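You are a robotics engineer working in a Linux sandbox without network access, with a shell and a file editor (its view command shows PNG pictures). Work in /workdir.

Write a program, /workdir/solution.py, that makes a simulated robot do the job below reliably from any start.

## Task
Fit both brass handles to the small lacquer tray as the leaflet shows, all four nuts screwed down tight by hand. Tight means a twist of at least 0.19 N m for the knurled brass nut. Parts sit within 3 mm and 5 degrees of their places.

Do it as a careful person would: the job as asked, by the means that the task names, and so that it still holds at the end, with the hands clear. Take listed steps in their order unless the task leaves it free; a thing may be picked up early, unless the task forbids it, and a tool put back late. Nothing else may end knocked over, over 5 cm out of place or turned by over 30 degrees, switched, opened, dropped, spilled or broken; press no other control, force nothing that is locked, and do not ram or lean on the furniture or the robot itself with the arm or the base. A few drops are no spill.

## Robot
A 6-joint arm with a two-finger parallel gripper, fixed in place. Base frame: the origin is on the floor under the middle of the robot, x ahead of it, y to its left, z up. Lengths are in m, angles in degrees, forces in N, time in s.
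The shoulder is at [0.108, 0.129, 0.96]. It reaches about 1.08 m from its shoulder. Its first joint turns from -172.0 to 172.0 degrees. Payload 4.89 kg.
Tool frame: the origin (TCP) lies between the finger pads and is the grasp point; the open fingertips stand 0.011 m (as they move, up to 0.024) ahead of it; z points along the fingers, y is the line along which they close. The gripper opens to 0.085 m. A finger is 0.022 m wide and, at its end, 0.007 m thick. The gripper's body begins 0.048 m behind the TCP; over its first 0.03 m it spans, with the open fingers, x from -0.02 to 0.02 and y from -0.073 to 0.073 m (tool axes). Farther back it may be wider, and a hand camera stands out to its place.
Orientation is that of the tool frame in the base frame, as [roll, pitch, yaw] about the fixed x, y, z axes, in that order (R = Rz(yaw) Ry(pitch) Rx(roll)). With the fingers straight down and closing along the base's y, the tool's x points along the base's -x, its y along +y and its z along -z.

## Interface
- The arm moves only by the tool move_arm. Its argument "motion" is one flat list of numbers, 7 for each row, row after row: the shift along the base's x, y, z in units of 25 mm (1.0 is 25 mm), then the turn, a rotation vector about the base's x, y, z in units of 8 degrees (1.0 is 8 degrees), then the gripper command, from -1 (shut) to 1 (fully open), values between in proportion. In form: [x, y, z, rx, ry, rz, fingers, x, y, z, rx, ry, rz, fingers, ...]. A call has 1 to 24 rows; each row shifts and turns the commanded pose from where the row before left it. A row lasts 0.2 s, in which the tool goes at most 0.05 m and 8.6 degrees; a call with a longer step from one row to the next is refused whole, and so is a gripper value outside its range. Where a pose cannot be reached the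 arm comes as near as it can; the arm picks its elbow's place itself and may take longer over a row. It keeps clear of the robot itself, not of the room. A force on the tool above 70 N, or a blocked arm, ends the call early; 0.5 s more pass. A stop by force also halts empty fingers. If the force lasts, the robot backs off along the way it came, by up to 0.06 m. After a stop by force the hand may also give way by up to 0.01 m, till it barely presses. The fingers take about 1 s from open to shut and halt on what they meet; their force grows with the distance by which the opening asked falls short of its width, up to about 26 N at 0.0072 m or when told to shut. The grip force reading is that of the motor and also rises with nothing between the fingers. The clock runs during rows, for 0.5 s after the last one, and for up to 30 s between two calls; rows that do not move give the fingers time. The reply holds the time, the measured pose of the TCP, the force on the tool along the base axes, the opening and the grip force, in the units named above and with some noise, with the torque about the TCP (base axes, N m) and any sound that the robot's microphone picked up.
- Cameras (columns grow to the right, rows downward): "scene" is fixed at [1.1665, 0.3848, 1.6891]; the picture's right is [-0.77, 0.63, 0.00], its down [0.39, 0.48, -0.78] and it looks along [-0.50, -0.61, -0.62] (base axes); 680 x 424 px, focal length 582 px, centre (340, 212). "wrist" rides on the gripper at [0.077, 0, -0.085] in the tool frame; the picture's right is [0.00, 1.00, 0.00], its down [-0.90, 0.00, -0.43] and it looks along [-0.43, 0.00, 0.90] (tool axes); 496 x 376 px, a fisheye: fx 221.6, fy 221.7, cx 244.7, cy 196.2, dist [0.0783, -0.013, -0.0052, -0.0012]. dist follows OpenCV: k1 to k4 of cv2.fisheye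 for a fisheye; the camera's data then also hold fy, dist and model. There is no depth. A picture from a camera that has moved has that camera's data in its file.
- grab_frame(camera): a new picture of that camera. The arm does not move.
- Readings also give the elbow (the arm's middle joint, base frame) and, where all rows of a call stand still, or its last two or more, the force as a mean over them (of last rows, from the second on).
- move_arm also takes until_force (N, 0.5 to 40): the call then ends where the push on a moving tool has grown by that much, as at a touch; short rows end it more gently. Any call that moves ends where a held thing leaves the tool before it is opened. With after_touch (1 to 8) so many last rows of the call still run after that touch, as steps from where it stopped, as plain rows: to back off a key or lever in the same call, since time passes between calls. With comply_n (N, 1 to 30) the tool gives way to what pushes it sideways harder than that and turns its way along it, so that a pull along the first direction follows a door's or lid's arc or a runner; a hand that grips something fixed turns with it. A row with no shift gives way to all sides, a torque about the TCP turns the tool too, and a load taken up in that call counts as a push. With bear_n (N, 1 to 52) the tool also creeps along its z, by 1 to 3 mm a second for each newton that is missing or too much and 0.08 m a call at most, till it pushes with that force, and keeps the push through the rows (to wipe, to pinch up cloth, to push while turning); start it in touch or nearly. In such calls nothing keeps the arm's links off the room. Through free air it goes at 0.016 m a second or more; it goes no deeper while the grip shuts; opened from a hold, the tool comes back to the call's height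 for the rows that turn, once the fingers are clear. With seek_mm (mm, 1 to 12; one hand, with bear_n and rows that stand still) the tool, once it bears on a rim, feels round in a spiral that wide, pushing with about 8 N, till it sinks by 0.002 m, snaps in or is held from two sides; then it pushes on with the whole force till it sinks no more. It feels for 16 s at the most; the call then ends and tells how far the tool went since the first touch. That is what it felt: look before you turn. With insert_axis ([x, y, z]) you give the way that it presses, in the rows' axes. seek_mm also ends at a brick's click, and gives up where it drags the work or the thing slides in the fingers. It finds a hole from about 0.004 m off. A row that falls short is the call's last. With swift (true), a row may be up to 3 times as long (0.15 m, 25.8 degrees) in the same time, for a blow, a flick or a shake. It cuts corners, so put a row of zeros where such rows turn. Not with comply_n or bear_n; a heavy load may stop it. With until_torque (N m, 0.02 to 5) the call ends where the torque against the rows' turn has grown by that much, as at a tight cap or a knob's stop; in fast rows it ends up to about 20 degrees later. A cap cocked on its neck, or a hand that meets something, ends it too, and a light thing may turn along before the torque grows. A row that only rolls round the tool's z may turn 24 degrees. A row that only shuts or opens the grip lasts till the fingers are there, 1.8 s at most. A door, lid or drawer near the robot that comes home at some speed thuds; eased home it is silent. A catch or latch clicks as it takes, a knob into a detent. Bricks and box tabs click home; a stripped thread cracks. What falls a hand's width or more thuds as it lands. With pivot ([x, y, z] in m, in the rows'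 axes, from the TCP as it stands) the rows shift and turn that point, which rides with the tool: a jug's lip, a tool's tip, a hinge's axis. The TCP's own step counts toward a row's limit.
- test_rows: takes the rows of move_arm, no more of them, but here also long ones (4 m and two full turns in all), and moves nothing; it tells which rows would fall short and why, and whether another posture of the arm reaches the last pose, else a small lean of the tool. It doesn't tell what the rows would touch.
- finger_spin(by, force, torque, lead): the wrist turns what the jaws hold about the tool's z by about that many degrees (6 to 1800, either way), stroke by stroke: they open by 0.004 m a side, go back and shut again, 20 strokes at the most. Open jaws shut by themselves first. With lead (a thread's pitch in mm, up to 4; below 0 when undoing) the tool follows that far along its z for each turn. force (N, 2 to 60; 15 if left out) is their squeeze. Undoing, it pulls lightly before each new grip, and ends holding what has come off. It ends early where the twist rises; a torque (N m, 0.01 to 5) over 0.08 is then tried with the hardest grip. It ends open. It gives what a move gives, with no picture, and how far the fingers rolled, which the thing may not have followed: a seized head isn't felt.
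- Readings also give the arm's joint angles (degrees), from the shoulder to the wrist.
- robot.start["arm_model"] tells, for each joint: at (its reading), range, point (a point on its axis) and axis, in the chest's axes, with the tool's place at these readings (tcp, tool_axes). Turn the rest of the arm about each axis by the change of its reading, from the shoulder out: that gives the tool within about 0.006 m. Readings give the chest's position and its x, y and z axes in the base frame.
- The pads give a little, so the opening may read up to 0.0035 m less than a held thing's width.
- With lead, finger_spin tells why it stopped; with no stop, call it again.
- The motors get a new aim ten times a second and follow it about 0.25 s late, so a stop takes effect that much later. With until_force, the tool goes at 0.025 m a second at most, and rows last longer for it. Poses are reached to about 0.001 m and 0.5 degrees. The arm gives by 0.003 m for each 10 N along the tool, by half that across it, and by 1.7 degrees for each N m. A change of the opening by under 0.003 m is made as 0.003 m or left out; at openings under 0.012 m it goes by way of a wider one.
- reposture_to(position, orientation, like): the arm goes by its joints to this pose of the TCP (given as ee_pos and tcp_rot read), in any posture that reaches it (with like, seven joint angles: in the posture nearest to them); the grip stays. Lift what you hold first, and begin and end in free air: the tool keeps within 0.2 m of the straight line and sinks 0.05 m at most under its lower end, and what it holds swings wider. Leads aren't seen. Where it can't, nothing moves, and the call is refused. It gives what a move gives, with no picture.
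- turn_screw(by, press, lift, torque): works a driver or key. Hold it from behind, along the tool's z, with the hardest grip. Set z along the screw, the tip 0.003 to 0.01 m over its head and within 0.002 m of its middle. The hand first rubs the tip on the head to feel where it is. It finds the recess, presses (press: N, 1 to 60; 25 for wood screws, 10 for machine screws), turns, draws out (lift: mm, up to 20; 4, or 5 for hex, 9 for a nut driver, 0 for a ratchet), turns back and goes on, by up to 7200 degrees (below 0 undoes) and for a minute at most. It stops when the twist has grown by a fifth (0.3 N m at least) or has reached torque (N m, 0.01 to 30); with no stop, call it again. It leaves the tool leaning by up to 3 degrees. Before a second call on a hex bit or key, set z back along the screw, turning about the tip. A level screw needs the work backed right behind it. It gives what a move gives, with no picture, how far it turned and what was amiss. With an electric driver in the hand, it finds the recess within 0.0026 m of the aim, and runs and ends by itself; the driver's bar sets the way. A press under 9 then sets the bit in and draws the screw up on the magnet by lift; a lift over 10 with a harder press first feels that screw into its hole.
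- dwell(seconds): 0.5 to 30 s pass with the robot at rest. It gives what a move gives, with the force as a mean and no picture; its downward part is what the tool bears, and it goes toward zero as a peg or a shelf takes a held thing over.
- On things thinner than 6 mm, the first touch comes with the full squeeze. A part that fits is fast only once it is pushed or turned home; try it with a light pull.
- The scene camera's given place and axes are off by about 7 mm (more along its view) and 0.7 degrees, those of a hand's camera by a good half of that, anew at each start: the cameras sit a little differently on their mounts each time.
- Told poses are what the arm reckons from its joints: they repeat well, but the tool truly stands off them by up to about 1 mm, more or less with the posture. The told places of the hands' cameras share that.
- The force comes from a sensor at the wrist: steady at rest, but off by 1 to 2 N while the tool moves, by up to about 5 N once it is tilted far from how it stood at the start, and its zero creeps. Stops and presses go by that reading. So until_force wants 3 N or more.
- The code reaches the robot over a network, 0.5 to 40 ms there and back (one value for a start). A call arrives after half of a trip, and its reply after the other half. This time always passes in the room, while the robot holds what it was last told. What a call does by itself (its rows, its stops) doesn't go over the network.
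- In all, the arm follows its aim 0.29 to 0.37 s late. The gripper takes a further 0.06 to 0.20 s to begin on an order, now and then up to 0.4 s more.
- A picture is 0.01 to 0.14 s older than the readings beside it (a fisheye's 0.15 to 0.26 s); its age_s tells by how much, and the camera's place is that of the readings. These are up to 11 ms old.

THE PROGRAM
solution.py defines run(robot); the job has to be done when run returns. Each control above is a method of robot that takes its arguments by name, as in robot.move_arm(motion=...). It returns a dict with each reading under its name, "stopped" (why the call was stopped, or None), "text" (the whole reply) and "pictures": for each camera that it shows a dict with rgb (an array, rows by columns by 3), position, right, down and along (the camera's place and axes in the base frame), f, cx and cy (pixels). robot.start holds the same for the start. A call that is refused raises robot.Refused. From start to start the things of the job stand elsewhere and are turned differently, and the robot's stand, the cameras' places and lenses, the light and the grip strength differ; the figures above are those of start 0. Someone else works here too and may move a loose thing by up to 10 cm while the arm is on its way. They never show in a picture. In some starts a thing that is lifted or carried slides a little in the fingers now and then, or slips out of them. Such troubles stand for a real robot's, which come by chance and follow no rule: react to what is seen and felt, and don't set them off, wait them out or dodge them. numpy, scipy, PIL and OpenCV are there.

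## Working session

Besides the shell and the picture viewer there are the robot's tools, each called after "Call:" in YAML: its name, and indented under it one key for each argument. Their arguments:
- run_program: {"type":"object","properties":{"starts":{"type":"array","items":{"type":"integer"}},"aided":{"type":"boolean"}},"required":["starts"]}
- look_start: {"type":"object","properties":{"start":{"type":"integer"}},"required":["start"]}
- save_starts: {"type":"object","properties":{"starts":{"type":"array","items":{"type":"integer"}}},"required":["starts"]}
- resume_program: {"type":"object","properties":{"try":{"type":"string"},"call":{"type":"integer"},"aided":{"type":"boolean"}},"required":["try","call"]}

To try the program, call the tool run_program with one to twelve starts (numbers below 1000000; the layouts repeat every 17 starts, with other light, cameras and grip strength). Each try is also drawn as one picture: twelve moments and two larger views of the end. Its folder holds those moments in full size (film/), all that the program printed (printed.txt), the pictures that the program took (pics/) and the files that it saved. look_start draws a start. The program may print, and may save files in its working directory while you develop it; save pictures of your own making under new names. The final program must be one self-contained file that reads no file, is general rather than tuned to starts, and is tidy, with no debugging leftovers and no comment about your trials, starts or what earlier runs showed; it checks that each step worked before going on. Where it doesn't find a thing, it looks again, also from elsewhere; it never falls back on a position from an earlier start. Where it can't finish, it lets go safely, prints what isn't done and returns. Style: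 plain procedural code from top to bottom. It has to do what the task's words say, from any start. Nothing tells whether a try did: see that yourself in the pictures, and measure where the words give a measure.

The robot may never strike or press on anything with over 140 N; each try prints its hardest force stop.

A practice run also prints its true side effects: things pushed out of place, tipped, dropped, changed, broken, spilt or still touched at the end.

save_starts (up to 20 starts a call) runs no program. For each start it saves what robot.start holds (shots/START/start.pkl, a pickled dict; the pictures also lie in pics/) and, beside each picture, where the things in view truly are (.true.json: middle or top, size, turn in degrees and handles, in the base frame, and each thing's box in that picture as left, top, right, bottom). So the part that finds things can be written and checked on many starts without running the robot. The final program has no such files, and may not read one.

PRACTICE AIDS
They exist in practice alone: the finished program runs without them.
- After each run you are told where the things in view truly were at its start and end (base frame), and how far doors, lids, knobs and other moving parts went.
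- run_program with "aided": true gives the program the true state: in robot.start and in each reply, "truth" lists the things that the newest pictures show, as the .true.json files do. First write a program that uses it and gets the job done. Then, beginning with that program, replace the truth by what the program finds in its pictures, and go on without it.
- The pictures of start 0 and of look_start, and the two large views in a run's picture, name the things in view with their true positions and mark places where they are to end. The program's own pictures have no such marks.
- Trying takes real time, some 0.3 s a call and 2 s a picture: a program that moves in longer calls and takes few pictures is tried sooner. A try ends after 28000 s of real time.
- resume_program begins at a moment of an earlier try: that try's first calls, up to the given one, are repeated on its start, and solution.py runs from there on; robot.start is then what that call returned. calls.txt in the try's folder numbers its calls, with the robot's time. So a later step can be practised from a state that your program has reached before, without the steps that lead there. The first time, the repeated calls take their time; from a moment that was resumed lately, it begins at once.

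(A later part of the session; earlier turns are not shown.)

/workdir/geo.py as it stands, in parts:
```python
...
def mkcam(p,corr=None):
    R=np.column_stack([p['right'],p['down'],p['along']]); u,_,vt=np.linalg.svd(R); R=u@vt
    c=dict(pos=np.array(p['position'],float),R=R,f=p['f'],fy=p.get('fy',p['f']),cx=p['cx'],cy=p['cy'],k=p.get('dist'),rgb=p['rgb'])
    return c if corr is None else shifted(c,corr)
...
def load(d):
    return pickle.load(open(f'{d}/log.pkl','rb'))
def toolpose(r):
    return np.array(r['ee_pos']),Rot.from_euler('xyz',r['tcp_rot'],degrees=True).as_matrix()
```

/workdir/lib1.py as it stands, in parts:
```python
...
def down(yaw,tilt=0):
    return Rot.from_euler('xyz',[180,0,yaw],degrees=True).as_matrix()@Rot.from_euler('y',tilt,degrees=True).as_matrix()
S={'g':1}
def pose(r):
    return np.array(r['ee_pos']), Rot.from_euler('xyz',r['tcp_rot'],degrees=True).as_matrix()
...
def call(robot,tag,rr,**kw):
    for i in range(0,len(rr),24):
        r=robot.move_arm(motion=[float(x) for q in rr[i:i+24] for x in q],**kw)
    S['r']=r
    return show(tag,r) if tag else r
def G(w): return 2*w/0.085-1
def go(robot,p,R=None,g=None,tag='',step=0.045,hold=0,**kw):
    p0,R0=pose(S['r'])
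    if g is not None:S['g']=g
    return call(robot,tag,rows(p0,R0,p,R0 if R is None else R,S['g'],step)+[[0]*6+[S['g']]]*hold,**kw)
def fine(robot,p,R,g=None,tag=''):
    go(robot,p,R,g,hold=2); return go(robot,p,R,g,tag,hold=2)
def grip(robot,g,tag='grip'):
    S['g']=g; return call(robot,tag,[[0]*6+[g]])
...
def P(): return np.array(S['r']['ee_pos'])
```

Call:
run_program:
  starts: [0]

```text
start 0: the program ran to its end; ended at 54 s after 38 calls; force stops 0; side effects: none; picture: runs/008_start0/film.png
truly, at the start (base frame, m): small lacquer tray middle [0.326, -0.442, 0.809], turned -175.0 degrees; brass post middle [0.737, -0.47, 0.788], turned 90.0 degrees; brass post middle [0.737, -0.279, 0.768], turned 5.0 degrees; brass post middle [0.716, -0.389, 0.788], turned 35.0 degrees; brass post middle [0.701, -0.477, 0.788], turned 56.0 degrees; brass handle bar middle [0.655, -0.432, 0.783], turned 180.0 degrees; brass handle bar middle [0.601, -0.432, 0.783], turned 180.0 degrees; knurled brass nut middle [0.801, -0.303, 0.775], turned 25.0 degrees; knurled brass nut middle [0.768, -0.403, 0.78], turned 0.0 degrees; knurled brass nut middle [0.806, -0.471, 0.775], turned -157.0 degrees; knurled brass nut middle [0.768, -0.519, 0.78], turned 0.0 degrees
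truly, at the end (base frame, m): small lacquer tray middle [0.326, -0.442, 0.809], turned -175.0 degrees; brass post middle [0.737, -0.47, 0.788], turned 90.0 degrees; brass post middle [0.737, -0.279, 0.768], turned 5.0 degrees; brass post middle [0.716, -0.389, 0.788], turned 35.0 degrees; brass post middle [0.701, -0.477, 0.788], turned 56.0 degrees; brass handle bar middle [0.655, -0.432, 0.783], turned 180.0 degrees; brass handle bar middle [0.601, -0.432, 0.783], turned 180.0 degrees; knurled brass nut middle [0.801, -0.303, 0.775], turned 25.0 degrees; knurled brass nut middle [0.768, -0.403, 0.78], turned 0.0 degrees; knurled brass nut middle [0.806, -0.471, 0.775], turned -157.0 degrees; knurled brass nut middle [0.768, -0.519, 0.78], turned 0.0 degrees; handle parts board middle [0.685, -0.432, 0.77], turned 180.0 degrees; left table drawer middle [0.7, -0.46, 0.65], slid to 0.0 (shut 0.0, open 0.33); tray leaflet middle [0.377, -0.696, 0.893], turned -180.0 degrees; television remote middle [0.68, -0.669, 0.772], turned 90.0 degrees
truly, parts that move: left table drawer slides from 0 (shut) to 330 (open) mm: 0 at the start, 0 to 0 on the way, 0 at the end
 [-0.1 -0.8 -0.8] [179.7, 0.1, 89.7] [-52.7, 11.8, 0.0, 111.5, 123.5, 89.8, 37.6]
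cmd [-0.8  1.6  0. ] err [-0.1 -1.2 -0.8] [179.7, 0.1, 89.7] [-52.7, 11.8, 0.0, 111.5, 123.5, 89.8, 37.6]
cmd [-0.8  1.2  0. ] err [-0.1 -0.8 -0.8] [179.7, 0.1, 89.7] [-52.7, 11.8, 0.0, 111.5, 123.5, 89.8, 37.6]
cmd [-0.8  0.8  0. ] err [-0.1 -0.4 -0.8] [179.7, 0.1, 89.7] [-52.7, 11.8, 0.0, 111.5, 123.5, 89.8, 37.6]
cmd [-0.8  0.4  0. ] err [-0.1  0.  -0.8] [179.7, 0.1, 89.7] [-52.7, 11.8, 0.0, 111.5, 123.5, 89.8, 37.6]
cmd [-0.8  0.   0. ] err [-0.6 -0.4 -0.8] [179.7, 0.1, 89.7] [-52.8, 11.8, 0.0, 111.5, 123.5, 89.8, 37.5]
cmd [-0.8 -0.4  0. ] err [ 0.4 -0.4 -0.7] [179.7, 0.1, 89.7] [-52.8, 11.9, 0.0, 111.3, 123.5, 89.8, 37.5]
cmd [-0.8 -0.8  0. ] err [ 0.4 -0.  -0.6] [179.7, 0.1, 89.7] [-52.8, 11.9, 0.0, 111.3, 123.5, 89.8, 37.5]
vertical
cmd [-0.8 -0.8 -5. ] err [-0.1 -0.6  0.1] [-179.9, 0.4, 89.7] [-52.6, 12.3, 0.0, 111.6, 124.2, 90.3, 37.7]
cmd [ -0.8  -0.8 -10. ] err [ 0.  -0.6 -0.2] [-180.0, 0.4, 89.7] [-52.6, 12.7, 0.0, 112.0, 125.0, 90.3, 37.7]
cmd [-0.8 -0.8  0. ] err [ 0.1 -0.4 -0.1] [-180.0, 0.4, 89.7] [-52.6, 11.9, 0.0, 111.3, 123.5, 90.3, 37.7]
cmd [-0.8 -0.8 -5. ] err [ 0.  -0.5 -0.2] [-180.0, 0.4, 89.7] [-52.6, 12.3, 0.0, 111.7, 124.3, 90.3, 37.7]
cmd [-0.3 -0.8 -7. ] err [-0.4 -0.5 -0.5] [-180.0, 0.4, 89.7] [-52.6, 12.5, 0.0, 111.8, 124.6, 90.3, 37.7]
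cmd [ 0.2 -0.8 -9. ] err [ 0.2 -0.2 -0.3] [-180.0, 0.4, 89.7] [-52.5, 12.7, 0.0, 111.8, 124.8, 90.3, 37.8]
cmd [ -0.8  -0.8 -11. ] err [-0.4 -0.8 -0.2] [-180.0, 0.4, 89.7] [-52.6, 12.8, 0.0, 112.1, 125.2, 90.3, 37.6]
cmd [ -0.8  -0.3 -13. ] err [-0.4 -1.2 -0.5] [-180.0, 0.4, 89.7] [-52.6, 13.0, 0.0, 112.2, 125.5, 90.3, 37.6]
cmd [ -0.8  -1.3 -15. ] err [-0.3 -0.  -0.3] [-180.0, 0.4, 89.7] [-52.6, 13.1, 0.0, 112.4, 125.8, 90.3, 37.6]
cmd [-0.8 -1.3  0. ] err [-0.1 -0.2 -0.8] [-180.0, 0.4, 89.7] [-52.6, 11.9, 0.0, 111.3, 123.5, 90.3, 37.6]
cmd [-0.8 -1.3 -5. ] err [-0.3 -0.4  0.1] [-180.0, 0.4, 89.7] [-52.6, 12.3, 0.0, 111.6, 124.2, 90.3, 37.6]
cmd [ -0.8  -1.3 -10. ] err [-0.2 -0.3 -0.1] [-180.0, 0.4, 89.7] [-52.6, 12.7, 0.0, 112.0, 125.0, 90.3, 37.6]
cmd [ -0.8  -1.3 -15. ] err [-0.3 -0.4 -0. ] [-180.0, 0.4, 89.7] [-52.6, 13.1, 0.0, 112.3, 125.7, 90.3, 37.6]
cmd [ -0.8  -1.3 -35. ] err [-0.3 -0.4 -0.3] [-180.0, 0.4, 89.7] [-52.6, 14.9, 0.0, 113.6, 128.9, 90.3, 37.6]
d 54.4 [0.4793, -0.3303, 0.885] [-180.0, 0.4, 89.7] [0.3, -0.2, -0.8] [0.04, 0.02, 0.0] 0.0404 0.0 mean force: [0.43, -0.21, -0.7]
[-0.3 -0.3 -0.2]
```

```bash
cd /workdir; head -22 runs/008*/printed.txt | cut -c1-110
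```

```text
cmd [0. 0. 0.] err [0. 0. 0.] [179.7, 0.1, 89.7] [-52.7, 11.8, 0.0, 111.3, 123.3, 89.8, 37.6]
cmd [0.4 0.  0. ] err [-0.4  0.   0. ] [179.7, 0.1, 89.7] [-52.7, 11.8, 0.0, 111.3, 123.3, 89.8, 37.6]
cmd [0.8 0.  0. ] err [ 0.  -0.8 -1. ] [179.7, 0.1, 89.7] [-52.6, 12.0, 0.0, 111.2, 123.5, 89.8, 37.6]
cmd [1.2 0.  0. ] err [-0.4 -0.8 -1. ] [179.7, 0.1, 89.7] [-52.6, 12.0, 0.0, 111.2, 123.4, 89.8, 37.6]
cmd [1.6 0.  0. ] err [-0.8 -0.8 -1. ] [179.7, 0.1, 89.7] [-52.6, 12.0, 0.0, 111.2, 123.4, 89.8, 37.6]
cmd [1.2 0.  0. ] err [-0.4 -0.8 -1. ] [179.7, 0.1, 89.7] [-52.6, 12.0, 0.0, 111.2, 123.4, 89.8, 37.6]
cmd [0.8 0.  0. ] err [ 0.  -0.8 -1. ] [179.7, 0.1, 89.7] [-52.6, 12.0, 0.0, 111.2, 123.4, 89.8, 37.6]
cmd [0.4 0.  0. ] err [ 0.4 -0.8 -1. ] [179.7, 0.1, 89.7] [-52.6, 12.0, 0.0, 111.2, 123.4, 89.8, 37.6]
cmd [0. 0. 0.] err [ 0.1 -0.2 -0.8] [179.7, 0.1, 89.7] [-52.7, 11.9, 0.0, 111.3, 123.5, 89.8, 37.6]
cmd [-0.4  0.   0. ] err [-0.  -0.9 -0.7] [179.7, 0.1, 89.7] [-52.8, 11.9, 0.0, 111.3, 123.5, 89.8, 37.5]
cmd [-0.8  0.   0. ] err [ 0.4 -0.9 -0.7] [179.7, 0.1, 89.7] [-52.8, 11.9, 0.0, 111.3, 123.5, 89.8, 37.5]
cmd [-0.8  0.4  0. ] err [-0.6 -0.8 -0.8] [179.7, 0.1, 89.7] [-52.8, 11.8, 0.0, 111.5, 123.5, 89.8, 37.5]
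cmd [-0.8  0.8  0. ] err [-0.1 -0.4 -0.8] [179.7, 0.1, 89.7] [-52.7, 11.8, 0.0, 111.5, 123.5, 89.8, 37.6]
cmd [-0.8  1.2  0. ] err [-0.1 -0.8 -0.8] [179.7, 0.1, 89.7] [-52.7, 11.8, 0.0, 111.5, 123.5, 89.8, 37.6]
cmd [-0.8  1.6  0. ] err [-0.1 -1.2 -0.8] [179.7, 0.1, 89.7] [-52.7, 11.8, 0.0, 111.5, 123.5, 89.8, 37.6]
cmd [-0.8  1.2  0. ] err [-0.1 -0.8 -0.8] [179.7, 0.1, 89.7] [-52.7, 11.8, 0.0, 111.5, 123.5, 89.8, 37.6]
cmd [-0.8  0.8  0. ] err [-0.1 -0.4 -0.8] [179.7, 0.1, 89.7] [-52.7, 11.8, 0.0, 111.5, 123.5, 89.8, 37.6]
cmd [-0.8  0.4  0. ] err [-0.1  0.  -0.8] [179.7, 0.1, 89.7] [-52.7, 11.8, 0.0, 111.5, 123.5, 89.8, 37.6]
cmd [-0.8  0.   0. ] err [-0.6 -0.4 -0.8] [179.7, 0.1, 89.7] [-52.8, 11.8, 0.0, 111.5, 123.5, 89.8, 37.5]
cmd [-0.8 -0.4  0. ] err [ 0.4 -0.4 -0.7] [179.7, 0.1, 89.7] [-52.8, 11.9, 0.0, 111.3, 123.5, 89.8, 37.5]
cmd [-0.8 -0.8  0. ] err [ 0.4 -0.  -0.6] [179.7, 0.1, 89.7] [-52.8, 11.9, 0.0, 111.3, 123.5, 89.8, 37.5]
vertical
```

```bash
cd /workdir
cat lib1.py > solution.py; cat >> solution.py <<'EOF'
LOG=[]
def pic(robot,tag):
    r=robot.dwell(seconds=.5); S['r']=r
    q=robot.grab_frame(camera='wrist')
    LOG.append(dict(tag=tag,pic=q['pictures']['wrist'],r={k:r[k] for k in ('ee_pos','tcp_rot','opening','joint angles')}))
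def run(robot):
    S['r']=robot.start
    a=np.radians(-174.68+180); e1=np.array([np.cos(a),np.sin(a)]); e2=np.array([-e1[1],e1[0]]); c=np.array([.3263,-.4414])
    s=c+.163*e1-.103*e2
    q=[.716,-.389]
    go(robot,[*q,.92],down(90),G(.036)); fine(robot,[*q,.84],down(90)); pic(robot,'above')
    go(robot,[*q,.802],down(90),step=.01,hold=1); pic(robot,'around'); grip(robot,-1); pic(robot,'held')
    go(robot,[*q,.93],down(90)); go(robot,[*s,.93],down(90)); pic(robot,'high')
    fine(robot,[*s,.897],down(90)); pic(robot,'over')
    offs=[(0,0)]+[(x,0) for x in (.5,-.5,1,-1,1.4,-1.4,1.8,-1.8)]+[(0,x) for x in (.5,-.5,1,-1,1.4,-1.4,1.8,-1.8)]
    for o in offs:
        t=s+np.array(o)/1000
        go(robot,[*t,.899],down(90),hold=1)
        go(robot,[*t,.8945],down(90),hold=1)
        p=P(); R=pose(S['r'])[1]
        r=call(robot,'',[[0,0,-.04,0,0,0,-1]]*10,until_force=3)
        b=p+R[:,2]*.034; b2=P()+pose(r)[1][:,2]*.034
        print(o,((b[:2]-s)*1000).round(1),((b2[:2]-s)*1000).round(1),'z',r['ee_pos'][2],r['ft_force'],bool(r['stopped']))
        call(robot,'',[[0,0,(.897-P()[2])/.05,0,0,0,-1]]*2)
    go(robot,[*s,.93],down(90)); pic(robot,'high')
    pickle.dump(dict(log=LOG),open('log.pkl','wb'))
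EOF
```

```text
(no output)
```

Call:
run_program:
  starts: [0]

```text
start 0: the program ran to its end; ended at 111 s after 90 calls; force stops 0; side effects: handle post2 is still touched; picture: runs/009_start0/film.png
truly, at the start (base frame, m): small lacquer tray middle [0.326, -0.442, 0.809], turned -175.0 degrees; brass post middle [0.737, -0.47, 0.788], turned 90.0 degrees; brass post middle [0.737, -0.279, 0.768], turned 5.0 degrees; brass post middle [0.716, -0.389, 0.788], turned 35.0 degrees; brass post middle [0.701, -0.477, 0.788], turned 56.0 degrees; brass handle bar middle [0.655, -0.432, 0.783], turned 180.0 degrees; brass handle bar middle [0.601, -0.432, 0.783], turned 180.0 degrees; knurled brass nut middle [0.801, -0.303, 0.775], turned 25.0 degrees; knurled brass nut middle [0.768, -0.403, 0.78], turned 0.0 degrees; knurled brass nut middle [0.806, -0.471, 0.775], turned -157.0 degrees; knurled brass nut middle [0.768, -0.519, 0.78], turned 0.0 degrees
truly, at the end (base frame, m): small lacquer tray middle [0.326, -0.442, 0.809], turned -175.0 degrees; brass post middle [0.737, -0.47, 0.788], turned 90.0 degrees; brass post middle [0.737, -0.279, 0.768], turned 5.0 degrees; brass post middle [0.498, -0.529, 0.916], turned 21.0 degrees; brass post middle [0.701, -0.477, 0.788], turned 56.0 degrees; brass handle bar middle [0.655, -0.432, 0.783], turned 180.0 degrees; brass handle bar middle [0.601, -0.432, 0.783], turned 180.0 degrees; knurled brass nut middle [0.801, -0.303, 0.775], turned 25.0 degrees; knurled brass nut middle [0.768, -0.403, 0.78], turned 0.0 degrees; knurled brass nut middle [0.806, -0.471, 0.775], turned -157.0 degrees; knurled brass nut middle [0.768, -0.519, 0.78], turned 0.0 degrees; tray leaflet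 middle [0.377, -0.696, 0.893], turned -180.0 degrees; remote power key middle [0.672, -0.6, 0.784], slid to -0.0 (shut 0.0, open 0.002); remote louder key middle [0.67, -0.634, 0.784], slid to -0.0 (shut 0.0, open 0.002); remote quieter key middle [0.67, -0.658, 0.784], slid to -0.0 (shut 0.0, open 0.002); remote channel key middle [0.69, -0.634, 0.784], slid to -0.0 (shut 0.0, open 0.002)
truly, parts that move: left table drawer slides from 0 (shut) to 330 (open) mm: 0 at the start, 0 to 0 on the way, 0 at the end; remote power key slides from 0 (shut) to 2 (open) mm: -0 at the start, -0 to -0 on the way, -0 at the end; remote louder key slides from 0 (shut) to 2 (open) mm: -0 at the start, -0 to -0 on the way, -0 at the end; remote quieter key slides from 0 (shut) to 2 (open) mm: -0 at the start, -0 to -0 on the way, -0 at the end; remote channel key slides from 0 (shut) to 2 (open) mm: -0 at the start, -0 to -0 on the way, -0 at the end
grip 10.7 [0.7162, -0.3889, 0.8015] [-179.9, -0.2, 89.6] [0.5, -0.1, 0.5] [-0.01, 0.08, 0.01] 0.0176 26.3 mean force: [0.39, -0.16, 0.47]
(0, 0) [ 0.7 -0.5] [ 0.4 -0.3] z 0.891 [-0.2, -0.4, 0.4] True
(0.5, 0) [1.2 0.7] [1.2 0.6] z 0.8914 [0.6, -0.4, 0.2] True
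(-0.5, 0) [-0.5  0.3] [-0.4  0.2] z 0.885 [0.1, 0.1, -0.3] False
(1, 0) [0.5 0. ] [0.1 0.2] z 0.8904 [0.1, -0.8, -0.7] True
(-1, 0) [-1.   0.7] [-0.9  0.6] z 0.8848 [0.3, -0.1, -0.5] False
(1.4, 0) [ 1.5 -0.3] [ 1.5 -0.2] z 0.8916 [0.1, -0.4, 0.5] True
(-1.4, 0) [-0.8  0.6] [-0.9  0.4] z 0.8844 [0.0, -0.3, -0.4] False
(1.8, 0) [ 1.4 -0. ] [ 1.5 -0.3] z 0.8914 [0.4, -0.6, 0.2] True
(-1.8, 0) [-2.6 -0. ] [-2.4  0.1] z 0.8914 [0.4, 0.0, 0.5] True
(0, 0.5) [ 0.1 -0.5] [-0.1 -0.3] z 0.884 [0.0, 0.1, 0.1] False
(0, -0.5) [ 0.1 -0.3] [-0.  0.] z 0.8848 [0.3, -0.2, -0.7] False
(0, 1) [-0.1  0.7] [-0.2  0.7] z 0.8904 [0.6, -0.1, -0.4] True
(0, -1) [-0.1 -1.1] [-0.4 -0.8] z 0.8904 [0.2, -0.4, -0.8] True
(0, 1.4) [0.1 1.7] [0.2 1.3] z 0.8915 [0.3, -0.1, 0.1] True
(0, -1.4) [ 0.2 -1.4] [-0.2 -1.3] z 0.8846 [0.3, 0.1, -0.2] False
(0, 1.8) [-0.1  1.7] [-0.2  1.8] z 0.8918 [0.3, -0.5, 0.3] True
(0, -1.8) [ 0.1 -1.2] [-0.1 -1.1] z 0.8843 [0.6, -0.3, -0.6] False
```

```bash
cd /workdir
cat > t.py <<'EOF'
from geo import *
L=load('runs/004_start0')['log']
ct=np.array([toolpose(l['r'])[1].T@(l['pic']['position']-toolpose(l['r'])[0])*1000 for l in L])
rt=Rot.from_matrix([toolpose(l['r'])[1].T@mkcam(l['pic'])['R'] for l in L]); m=rt.mean()
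dr=(rt*m.inv()).as_rotvec(degrees=True)
for l,c,d in list(zip(L,ct,dr))[::2]: print(l['tag'],l['r']['ee_pos'],round(l['r']['tcp_rot'][2]),(c-ct.mean(0)).round(2),(toolpose(l['r'])[1]@(c-ct.mean(0))).round(2),d.round(2))
EOF
python3 t.py; python3 - <<'EOF'
import sys; sys.path.insert(0,'/workdir')
from geo import *
L=load('/workdir/runs/009_start0')['log']
ims=[cv2.resize(l['pic']['rgb'][100:310,170:320,::-1],None,fx=2,fy=2,interpolation=cv2.INTER_CUBIC) for l in L[:5]]
cv2.imwrite('/workdir/a.png',np.hstack(ims))
EOF
```

```text
high [0.7171, -0.4317, 1.1001] 90 [0.2  0.16 0.16] [ 0.16  0.2  -0.16] [-0.01 -0.02  0.05]
survey [0.7183, -0.4318, 0.9205] 90 [ 0.11 -0.19 -0.11] [-0.19  0.11  0.11] [-0.02  0.03 -0.03]
survey [0.7183, -0.4327, 0.9207] -110 [-0.24 -0.42 -0.18] [0.48 0.08 0.18] [ 0.13 -0.08 -0.  ]
shut [0.7175, -0.4318, 0.8792] 90 [ 0.06  0.16 -0.14] [0.16 0.06 0.14] [-0.06 -0.03 -0.01]
half [0.7186, -0.4321, 0.8798] 90 [-0.08 -0.02  0.25] [-0.02 -0.08 -0.25] [ 0.    0.05 -0.01]
part [0.7477, -0.4809, 0.8601] 134 [-0.33  0.12 -0.24] [ 0.32 -0.15  0.24] [-0.06 -0.05  0.03]
part [0.7482, -0.29, 0.8598] 135 [-0.12  0.    0.16] [ 0.09 -0.08 -0.16] [-0.04 -0.08 -0.01]
part [0.726, -0.3988, 0.8598] 135 [-0.49 -0.07 -0.11] [ 0.29 -0.39  0.11] [-0.06 -0.04 -0.01]
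part [0.7116, -0.4879, 0.8596] 135 [-0.2   0.1   0.02] [ 0.21 -0.07 -0.02] [-0.01 -0.1   0.04]
part [0.8113, -0.3137, 0.8603] 135 [-0.32  0.22 -0.08] [ 0.38 -0.07  0.08] [-0.   -0.02  0.03]
part [0.7786, -0.4133, 0.8599] 134 [-0.39  0.34 -0.21] [ 0.51 -0.04  0.21] [-0.04 -0.1   0.04]
part [0.8161, -0.4821, 0.8611] 135 [-0.05 -0.04  0.26] [ 0.   -0.06 -0.26] [-0.01 -0.03  0.01]
part [0.7787, -0.5303, 0.8598] 135 [-0.27  0.3  -0.08] [0.4  0.03 0.08] [ 0.   -0.02  0.04]
tray [0.3265, -0.442, 1.0507] 90 [-0.18  0.14 -0.12] [ 0.14 -0.18  0.12] [-0.04  0.03  0.02]
stud [0.1722, -0.5588, 0.9107] 45 [ 0.12 -0.08  0.09] [ 0.03  0.14 -0.09] [ 0.06  0.05 -0.  ]
stud [0.154, -0.3534, 0.9108] 45 [0.44 0.   0.02] [ 0.31  0.31 -0.02] [0.07 0.05 0.02]
stud [0.4795, -0.3244, 0.9097] 45 [0.45 0.01 0.46] [ 0.32  0.31 -0.46] [-0.01  0.09  0.  ]
stud [0.4971, -0.5308, 0.9106] 45 [ 0.24 -0.09  0.19] [ 0.11  0.23 -0.19] [ 0.    0.04 -0.02]
```

View /workdir/a.png

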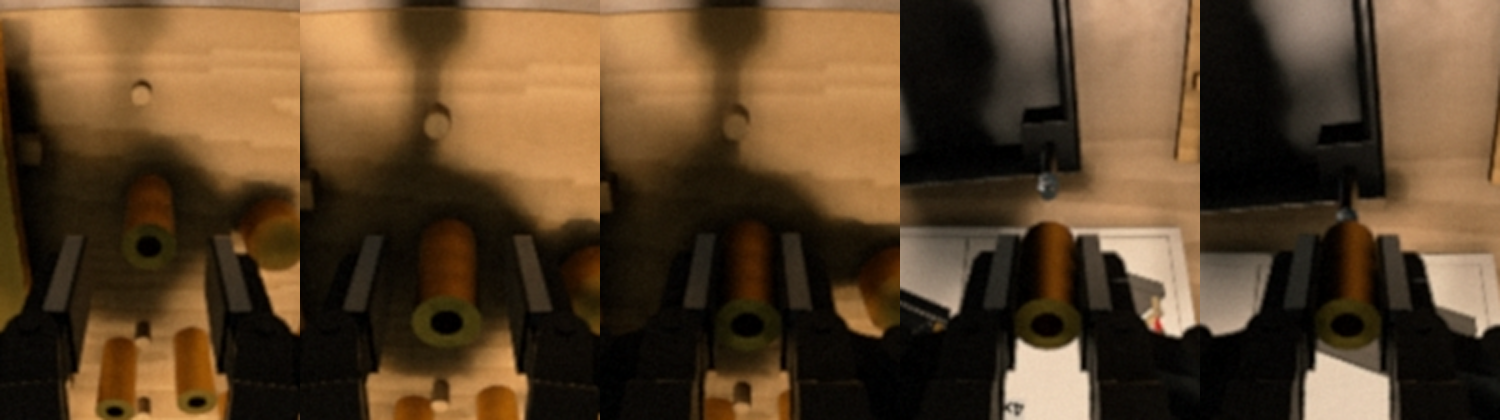

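```bash
cd /workdir; cat > t.py <<'EOF'
from geo import *
rows=[]
for d,idx in ((0,(2,3,17)),(2,(2,4,23)),(14,(2,17,23))):
    L=load(f'runs/004_start{d}')['log']; row=[]
    for i in idx:
        rgb=L[i]['pic']['rgb'].astype(np.float32)
        rgb=cv2.GaussianBlur(rgb,(0,0),.7)
        r,g,b=rgb.transpose(2,0,1)
        y=np.log((g+6)/(b+6))
        v=np.clip((y-.1)/1.2,0,1)
        row.append(np.vstack([L[i]['pic']['rgb'][20:300,90:400,::-1][::2,::2].repeat(2,1)[:0],cv2.applyColorMap((v*255).astype(np.uint8),cv2.COLORMAP_TURBO)[20:300,90:400]]))
        if i==idx[-1]: row.append(L[i]['pic']['rgb'][20:300,90:400,::-1])
    rows.append(np.hstack(row))
cv2.imwrite('a.png',np.vstack(rows))
EOF
python3 t.py
```

```text
(no output)
```

View /workdir/a.png

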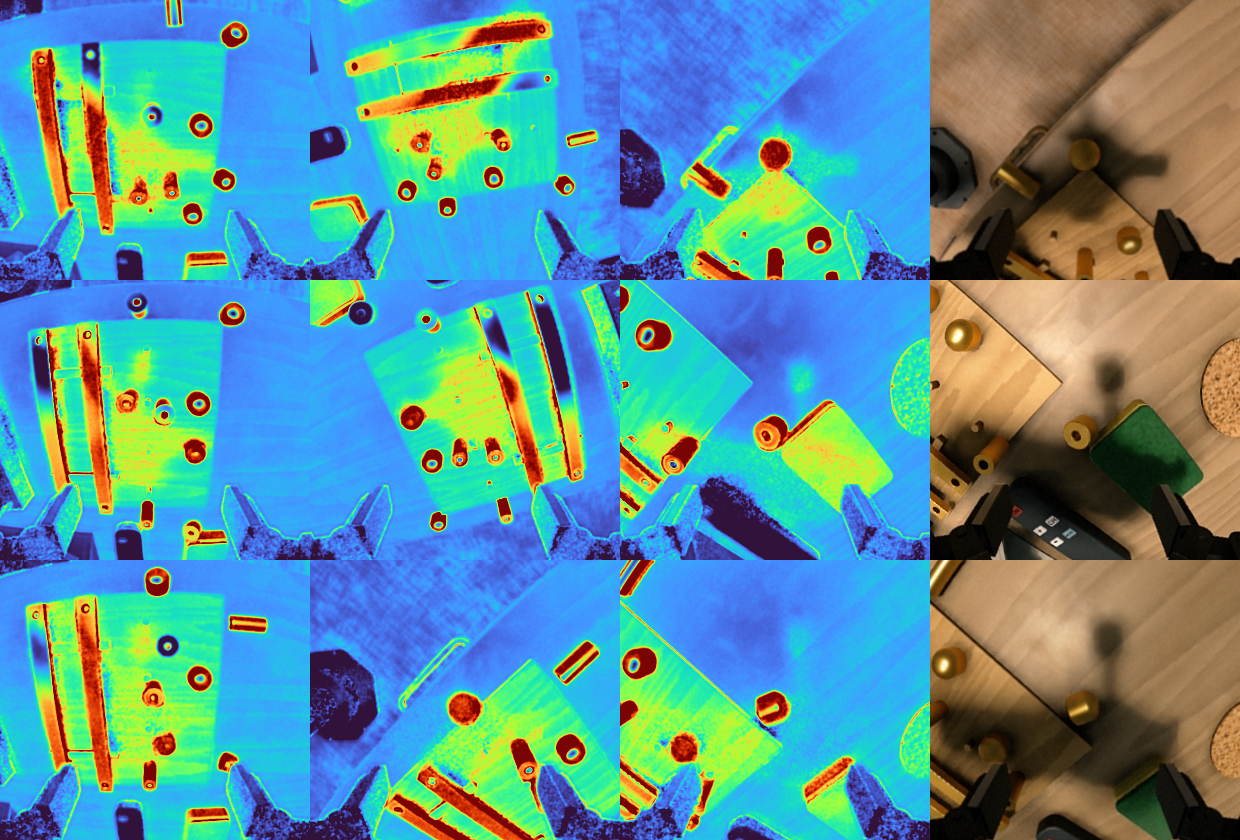

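```bash
cd /workdir; ls; cat geo.py; cat lib1.py; cat ba.py; cat ba2.py
```

```text
a.png
b.png
ba.py
ba2.py
c.png
cal0.npy
cal14.npy
cal2.npy
fing.py
geo.py
lib0.py
lib1.py
m0.png
m1.png
m2.png
mont.py
pics
runs
shots
solution.py
start0
t.py
import numpy as np, cv2, pickle
from scipy.spatial.transform import Rotation as Rot
from scipy.optimize import least_squares
def mkcam(p,corr=None):
    R=np.column_stack([p['right'],p['down'],p['along']]); u,_,vt=np.linalg.svd(R); R=u@vt
    c=dict(pos=np.array(p['position'],float),R=R,f=p['f'],fy=p.get('fy',p['f']),cx=p['cx'],cy=p['cy'],k=p.get('dist'),rgb=p['rgb'])
    return c if corr is None else shifted(c,corr)
def shifted(c,x):
    d=dict(c); d['pos']=c['pos']+c['R']@x[:3]; d['R']=c['R']@Rot.from_rotvec(x[3:6]).as_matrix()
    if len(x)>6: d['f']=c['f']*(1+x[6]); d['fy']=c['fy']*(1+x[6])
    return d
def project(c,P):
    q=(np.asarray(P)-c['pos'])@c['R']
    if c['k'] is None: s=1/np.maximum(q[...,2],1e-6)
    else:
        r=np.hypot(q[...,0],q[...,1])+1e-12; t=np.minimum(np.arctan2(r,q[...,2]),1.4); t2=t*t; k=c['k']
        s=t*(1+t2*(k[0]+t2*(k[1]+t2*(k[2]+t2*k[3]))))/r
    return np.stack([c['cx']+c['f']*s*q[...,0],c['cy']+c['fy']*s*q[...,1]],-1)
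def rays(c,uv):
    uv=np.asarray(uv,float); x=(uv[...,0]-c['cx'])/c['f']; y=(uv[...,1]-c['cy'])/c['fy']
    d=np.hypot(x,y)+1e-12
    if c['k'] is None: t=np.arctan(d)
    else:
        t=d.copy(); k=c['k']
        for _ in range(8):
            t2=t*t; t=d/(1+t2*(k[0]+t2*(k[1]+t2*(k[2]+t2*k[3]))))
    return np.stack([np.sin(t)*x/d,np.sin(t)*y/d,np.cos(t)],-1)@c['R'].T
def hit(c,uv,z):
    d=rays(c,uv); return c['pos']+d*((z-c['pos'][2])/d[...,2])[...,None]
def topview(c,img,ctr,half,res,z,interp=cv2.INTER_LINEAR):
    n=int(2*half/res); g=(np.arange(n)-(n-1)/2)*res
    X,Y=np.meshgrid(ctr[0]+g,ctr[1]-g)
    uv=project(c,np.stack([X,Y,np.full_like(X,z)],-1)).astype(np.float32)
    return cv2.remap(img,uv[...,0],uv[...,1],interp),uv
def load(d):
    return pickle.load(open(f'{d}/log.pkl','rb'))
def toolpose(r):
    return np.array(r['ee_pos']),Rot.from_euler('xyz',r['tcp_rot'],degrees=True).as_matrix()
import numpy as np, time, pickle
from scipy.spatial.transform import Rotation as Rot
def down(yaw,tilt=0):
    return Rot.from_euler('xyz',[180,0,yaw],degrees=True).as_matrix()@Rot.from_euler('y',tilt,degrees=True).as_matrix()
S={'g':1}
def pose(r):
    return np.array(r['ee_pos']), Rot.from_euler('xyz',r['tcp_rot'],degrees=True).as_matrix()
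def rows(p0,R0,p,R,g,step=0.045,astep=8.0,n=None):
    d=np.array(p)-p0; w=Rot.from_matrix(R@R0.T).as_rotvec(degrees=True)
    n=n or max(1,int(np.ceil(max(np.linalg.norm(d)/step,np.linalg.norm(w)/astep))))
    return [list(d/n/0.025)+list(w/n/8)+[g] for _ in range(n)]
def show(tag,r):
    S['r']=r
    ex=[l for l in r['text'].split('\n') if not l.startswith(('t:','ee_pos','tcp_rot','ft_','opening','grasp_f','joint','elbow','chest'))]
    print(tag,r['t'],r['ee_pos'],r['tcp_rot'],r['ft_force'],r['ft_torque'],r['opening'],r['grasp_force'],' | '.join(ex))
    return r
def call(robot,tag,rr,**kw):
    for i in range(0,len(rr),24):
        r=robot.move_arm(motion=[float(x) for q in rr[i:i+24] for x in q],**kw)
    S['r']=r
    return show(tag,r) if tag else r
def G(w): return 2*w/0.085-1
def go(robot,p,R=None,g=None,tag='',step=0.045,hold=0,**kw):
    p0,R0=pose(S['r'])
    if g is not None:S['g']=g
    return call(robot,tag,rows(p0,R0,p,R0 if R is None else R,S['g'],step)+[[0]*6+[S['g']]]*hold,**kw)
def fine(robot,p,R,g=None,tag=''):
    go(robot,p,R,g,hold=2); return go(robot,p,R,g,tag,hold=2)
def grip(robot,g,tag='grip'):
    S['g']=g; return call(robot,tag,[[0]*6+[g]])
def still(robot,n,tag,**kw): return call(robot,tag,[[0]*6+[S['g']]]*n,**kw)
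def snap(robot,cam='wrist'):
    return robot.grab_frame(camera=cam)
def P(): return np.array(S['r']['ee_pos'])
from geo import *
import sys,itertools,time
def matches(cams,ctr,z=0.765,half=0.36,res=0.001):
    sift=cv2.SIFT_create(contrastThreshold=0.01)
    F=[]
    for c in cams:
        g=cv2.cvtColor(c['rgb'],cv2.COLOR_RGB2GRAY)
        top,uv=topview(c,g,ctr,half,res,z,cv2.INTER_CUBIC)
        ok=(np.hypot(uv[...,0]-c['cx'],uv[...,1]-c['cy'])<235)&(uv[...,1]>6)&(uv[...,1]<222)&(uv[...,0]>6)&(uv[...,0]<490)
        ok|=(abs(uv[...,0]-c['cx'])<55)&(uv[...,1]<305)&(uv[...,1]>6)
        kp=sift.detect(top,ok.astype(np.uint8))
        kp=list({(round(k.pt[0],1),round(k.pt[1],1)):k for k in kp}.values())
        for k in kp:k.angle=0
        kp,de=sift.compute(top,kp)
        pt=np.array([k.pt for k in kp],np.float32)
        px=cv2.remap(uv,pt[None,:,0],pt[None,:,1],cv2.INTER_LINEAR)[0]
        F.append((pt,px,de))
    M=[]
    for a,b in itertools.combinations(range(len(cams)),2):
        m=cv2.BFMatcher(crossCheck=True).match(F[a][2],F[b][2])
        m=[x for x in m if x.distance<200]
        ia=np.array([x.queryIdx for x in m],int); ib=np.array([x.trainIdx for x in m],int)
        if len(ia)==0: continue
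        ok=np.linalg.norm(F[a][0][ia]-F[b][0][ib],axis=1)*res<0.04
        M.append((a,b,F[a][1][ia[ok]],F[b][1][ib[ok]]))
    return M
def epi(x,cams,M):
    cs=[shifted(c,x) for c in cams]; out=[];H=[]
    for a,b,pa,pb in M:
        ra,rb=rays(cs[a],pa),rays(cs[b],pb); t=cs[b]['pos']-cs[a]['pos']
        n=np.cross(ra,rb); nn=np.linalg.norm(n,axis=1)
        s=np.einsum('ij,ij->i',np.cross(t,rb),n)/nn**2; u=np.einsum('ij,ij->i',np.cross(t,ra),n)/nn**2
        out.append((n@t)/nn/np.hypot(s,u)*221); H.append(cs[a]['pos']+s[:,None]*ra)
    return np.concatenate(out),np.concatenate(H)
def solve(cams,M,nf=6):
    x=np.zeros(nf); sig=np.array([.004]*3+[.008]*3+[.005])[:nf]
    for sc in (2,0.7,0.3):
        r=least_squares(lambda x:np.r_[epi(x,cams,M)[0],0.1*x/sig],x,loss='cauchy',f_scale=sc,x_scale=sig); x=r.x
    return x,r
if __name__=='__main__':
  for d in sys.argv[1:]:
    L=load(d)['log']
    ct=[ (toolpose(l['r'])[1].T@(l['pic']['position']-toolpose(l['r'])[0]))*1000 for l in L]
    print(d,'cam in tool',np.mean(ct,0).round(2),np.std(ct,0).round(2))
    for tags,nf in ((('survey',),6),(('survey','high','tiltv'),6),(('survey','high','tiltv'),7),(('part','bars'),6),(('survey','high','tiltv','part','bars'),7)):
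        cams=[mkcam(l['pic']) for l in L if l['tag'] in tags]
        t0=time.time()
        M=matches(cams,L[2]['r']['ee_pos'])
        x,r=solve(cams,M,nf); e,H=epi(x,cams,M); ok=abs(e)<0.6
        h=H[ok,2]; hh,ed=np.histogram(h,np.arange(.745,.785,.001))
        print(tags,len(e),ok.sum(),'t(tool)',(np.array([[0,-.902,-.431],[1,0,0],[0,-.431,.902]])@x[:3]*1000).round(2),'rot',np.degrees(x[3:6]).round(2),x[6:].round(4),'mad',np.median(abs(e)).round(2),'z',ed[hh.argmax()].round(3),round(time.time()-t0,1))
from geo import *
import sys,time
def clear(uv):
    u,v=uv[...,0],uv[...,1]
    return (np.hypot(u-245,v-196)<225)&(v>4)&((v<216)|((abs(u-245)<55)&(v<305)))
def tracks(cams,ctr,z=0.765,half=0.33,res=0.001,h=11,reach=28):
    tops=[];oks=[];uvs=[]
    for c in cams:
        g=np.log(c['rgb'].astype(np.float32).mean(2)+20)
        top,uv=topview(c,g,ctr,half,res,z,cv2.INTER_CUBIC)
        tops.append(cv2.GaussianBlur(top,(0,0),1.0)-cv2.GaussianBlur(top,(0,0),5)); uvs.append(uv)
        oks.append(cv2.erode(clear(uv).astype(np.uint8),np.ones((2*h+1,2*h+1)),borderValue=0))
    out=[]
    for a in range(len(cams)):
        m=oks[a].copy(); e=h+reach+1; m[:e]=0;m[-e:]=0;m[:,:e]=0;m[:,-e:]=0
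        pts=cv2.goodFeaturesToTrack(tops[a],250,0.0005,10,mask=m,blockSize=13)
        for x,y in pts[:,0].astype(int):
            T=tops[a][y-h:y+h+1,x-h:x+h+1]
            for b in range(a+1,len(cams)):
                if not oks[b][y,x]: continue
                s=cv2.matchTemplate(tops[b][y-e+1:y+e,x-e+1:x+e],T,cv2.TM_CCOEFF_NORMED)
                j,i=np.unravel_index(s.argmax(),s.shape)
                if s[j,i]<0.85 or min(i,j)==0 or max(i,j)==2*reach: continue
                w=s[j-1:j+2,i-1:i+2]
                gr=np.array([w[1,2]-w[1,0],w[2,1]-w[0,1]])/2
                xy=(w[2,2]+w[0,0]-w[0,2]-w[2,0])/4
                H=-np.array([[w[1,2]+w[1,0]-2*w[1,1],xy],[xy,w[2,1]+w[0,1]-2*w[1,1]]])
                if np.linalg.eigvalsh(H)[0]<0.025: continue
                d=np.linalg.solve(H,gr)+[x+i-reach,y+j-reach]
                out.append((a,b,*uvs[a][y,x],*cv2.getRectSubPix(uvs[b][...,0].copy(),(1,1),tuple(d))[0],*cv2.getRectSubPix(uvs[b][...,1].copy(),(1,1),tuple(d))[0],s[j,i]))
    out=np.array(out); M=[]
    for a,b in {(int(o[0]),int(o[1])) for o in out}:
        k=(out[:,0]==a)&(out[:,1]==b); M.append((a,b,out[k,2:4],out[k,4:6]))
    return M
import ba
if __name__=='__main__':
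  T=np.array([[0,-.902,-.431],[1,0,0],[0,-.431,.902]])
  for d in sys.argv[1:]:
    L=load(d)['log']
    for tags,nf in ((('survey',),6),(('survey','high','tiltv'),6),(('part','bars'),6),(('survey','high','tiltv','part','bars'),6),(('survey','high','tiltv','part','bars'),7)):
        cams=[mkcam(l['pic']) for l in L if l['tag'] in tags]
        t0=time.time()
        if nf==6: M=tracks(cams,L[2]['r']['ee_pos'])
        x,r=ba.solve(cams,M,nf); e,H=ba.epi(x,cams,M); ok=abs(e)<0.6
        h=H[ok,2]; hh,ed=np.histogram(h,np.arange(.745,.785,.001))
        print(d[-7:],tags,len(e),ok.sum(),'t',(T@x[:3]*1000).round(2),'rot',np.degrees(x[3:6]).round(2),x[6:].round(4),'mad',np.median(abs(e)).round(2),'z',ed[hh.argmax()].round(3),round(time.time()-t0,1))
        if len(tags)==3:
            print([(m[0],m[1],len(m[2]),round(float(np.median(ba.epi(x,cams,[m])[0])),2),round(float(np.median(abs(ba.epi(x,cams,[m])[0]-np.median(ba.epi(x,cams,[m])[0])))),2)) for m in sorted(M,key=lambda m:m[:2])])
```

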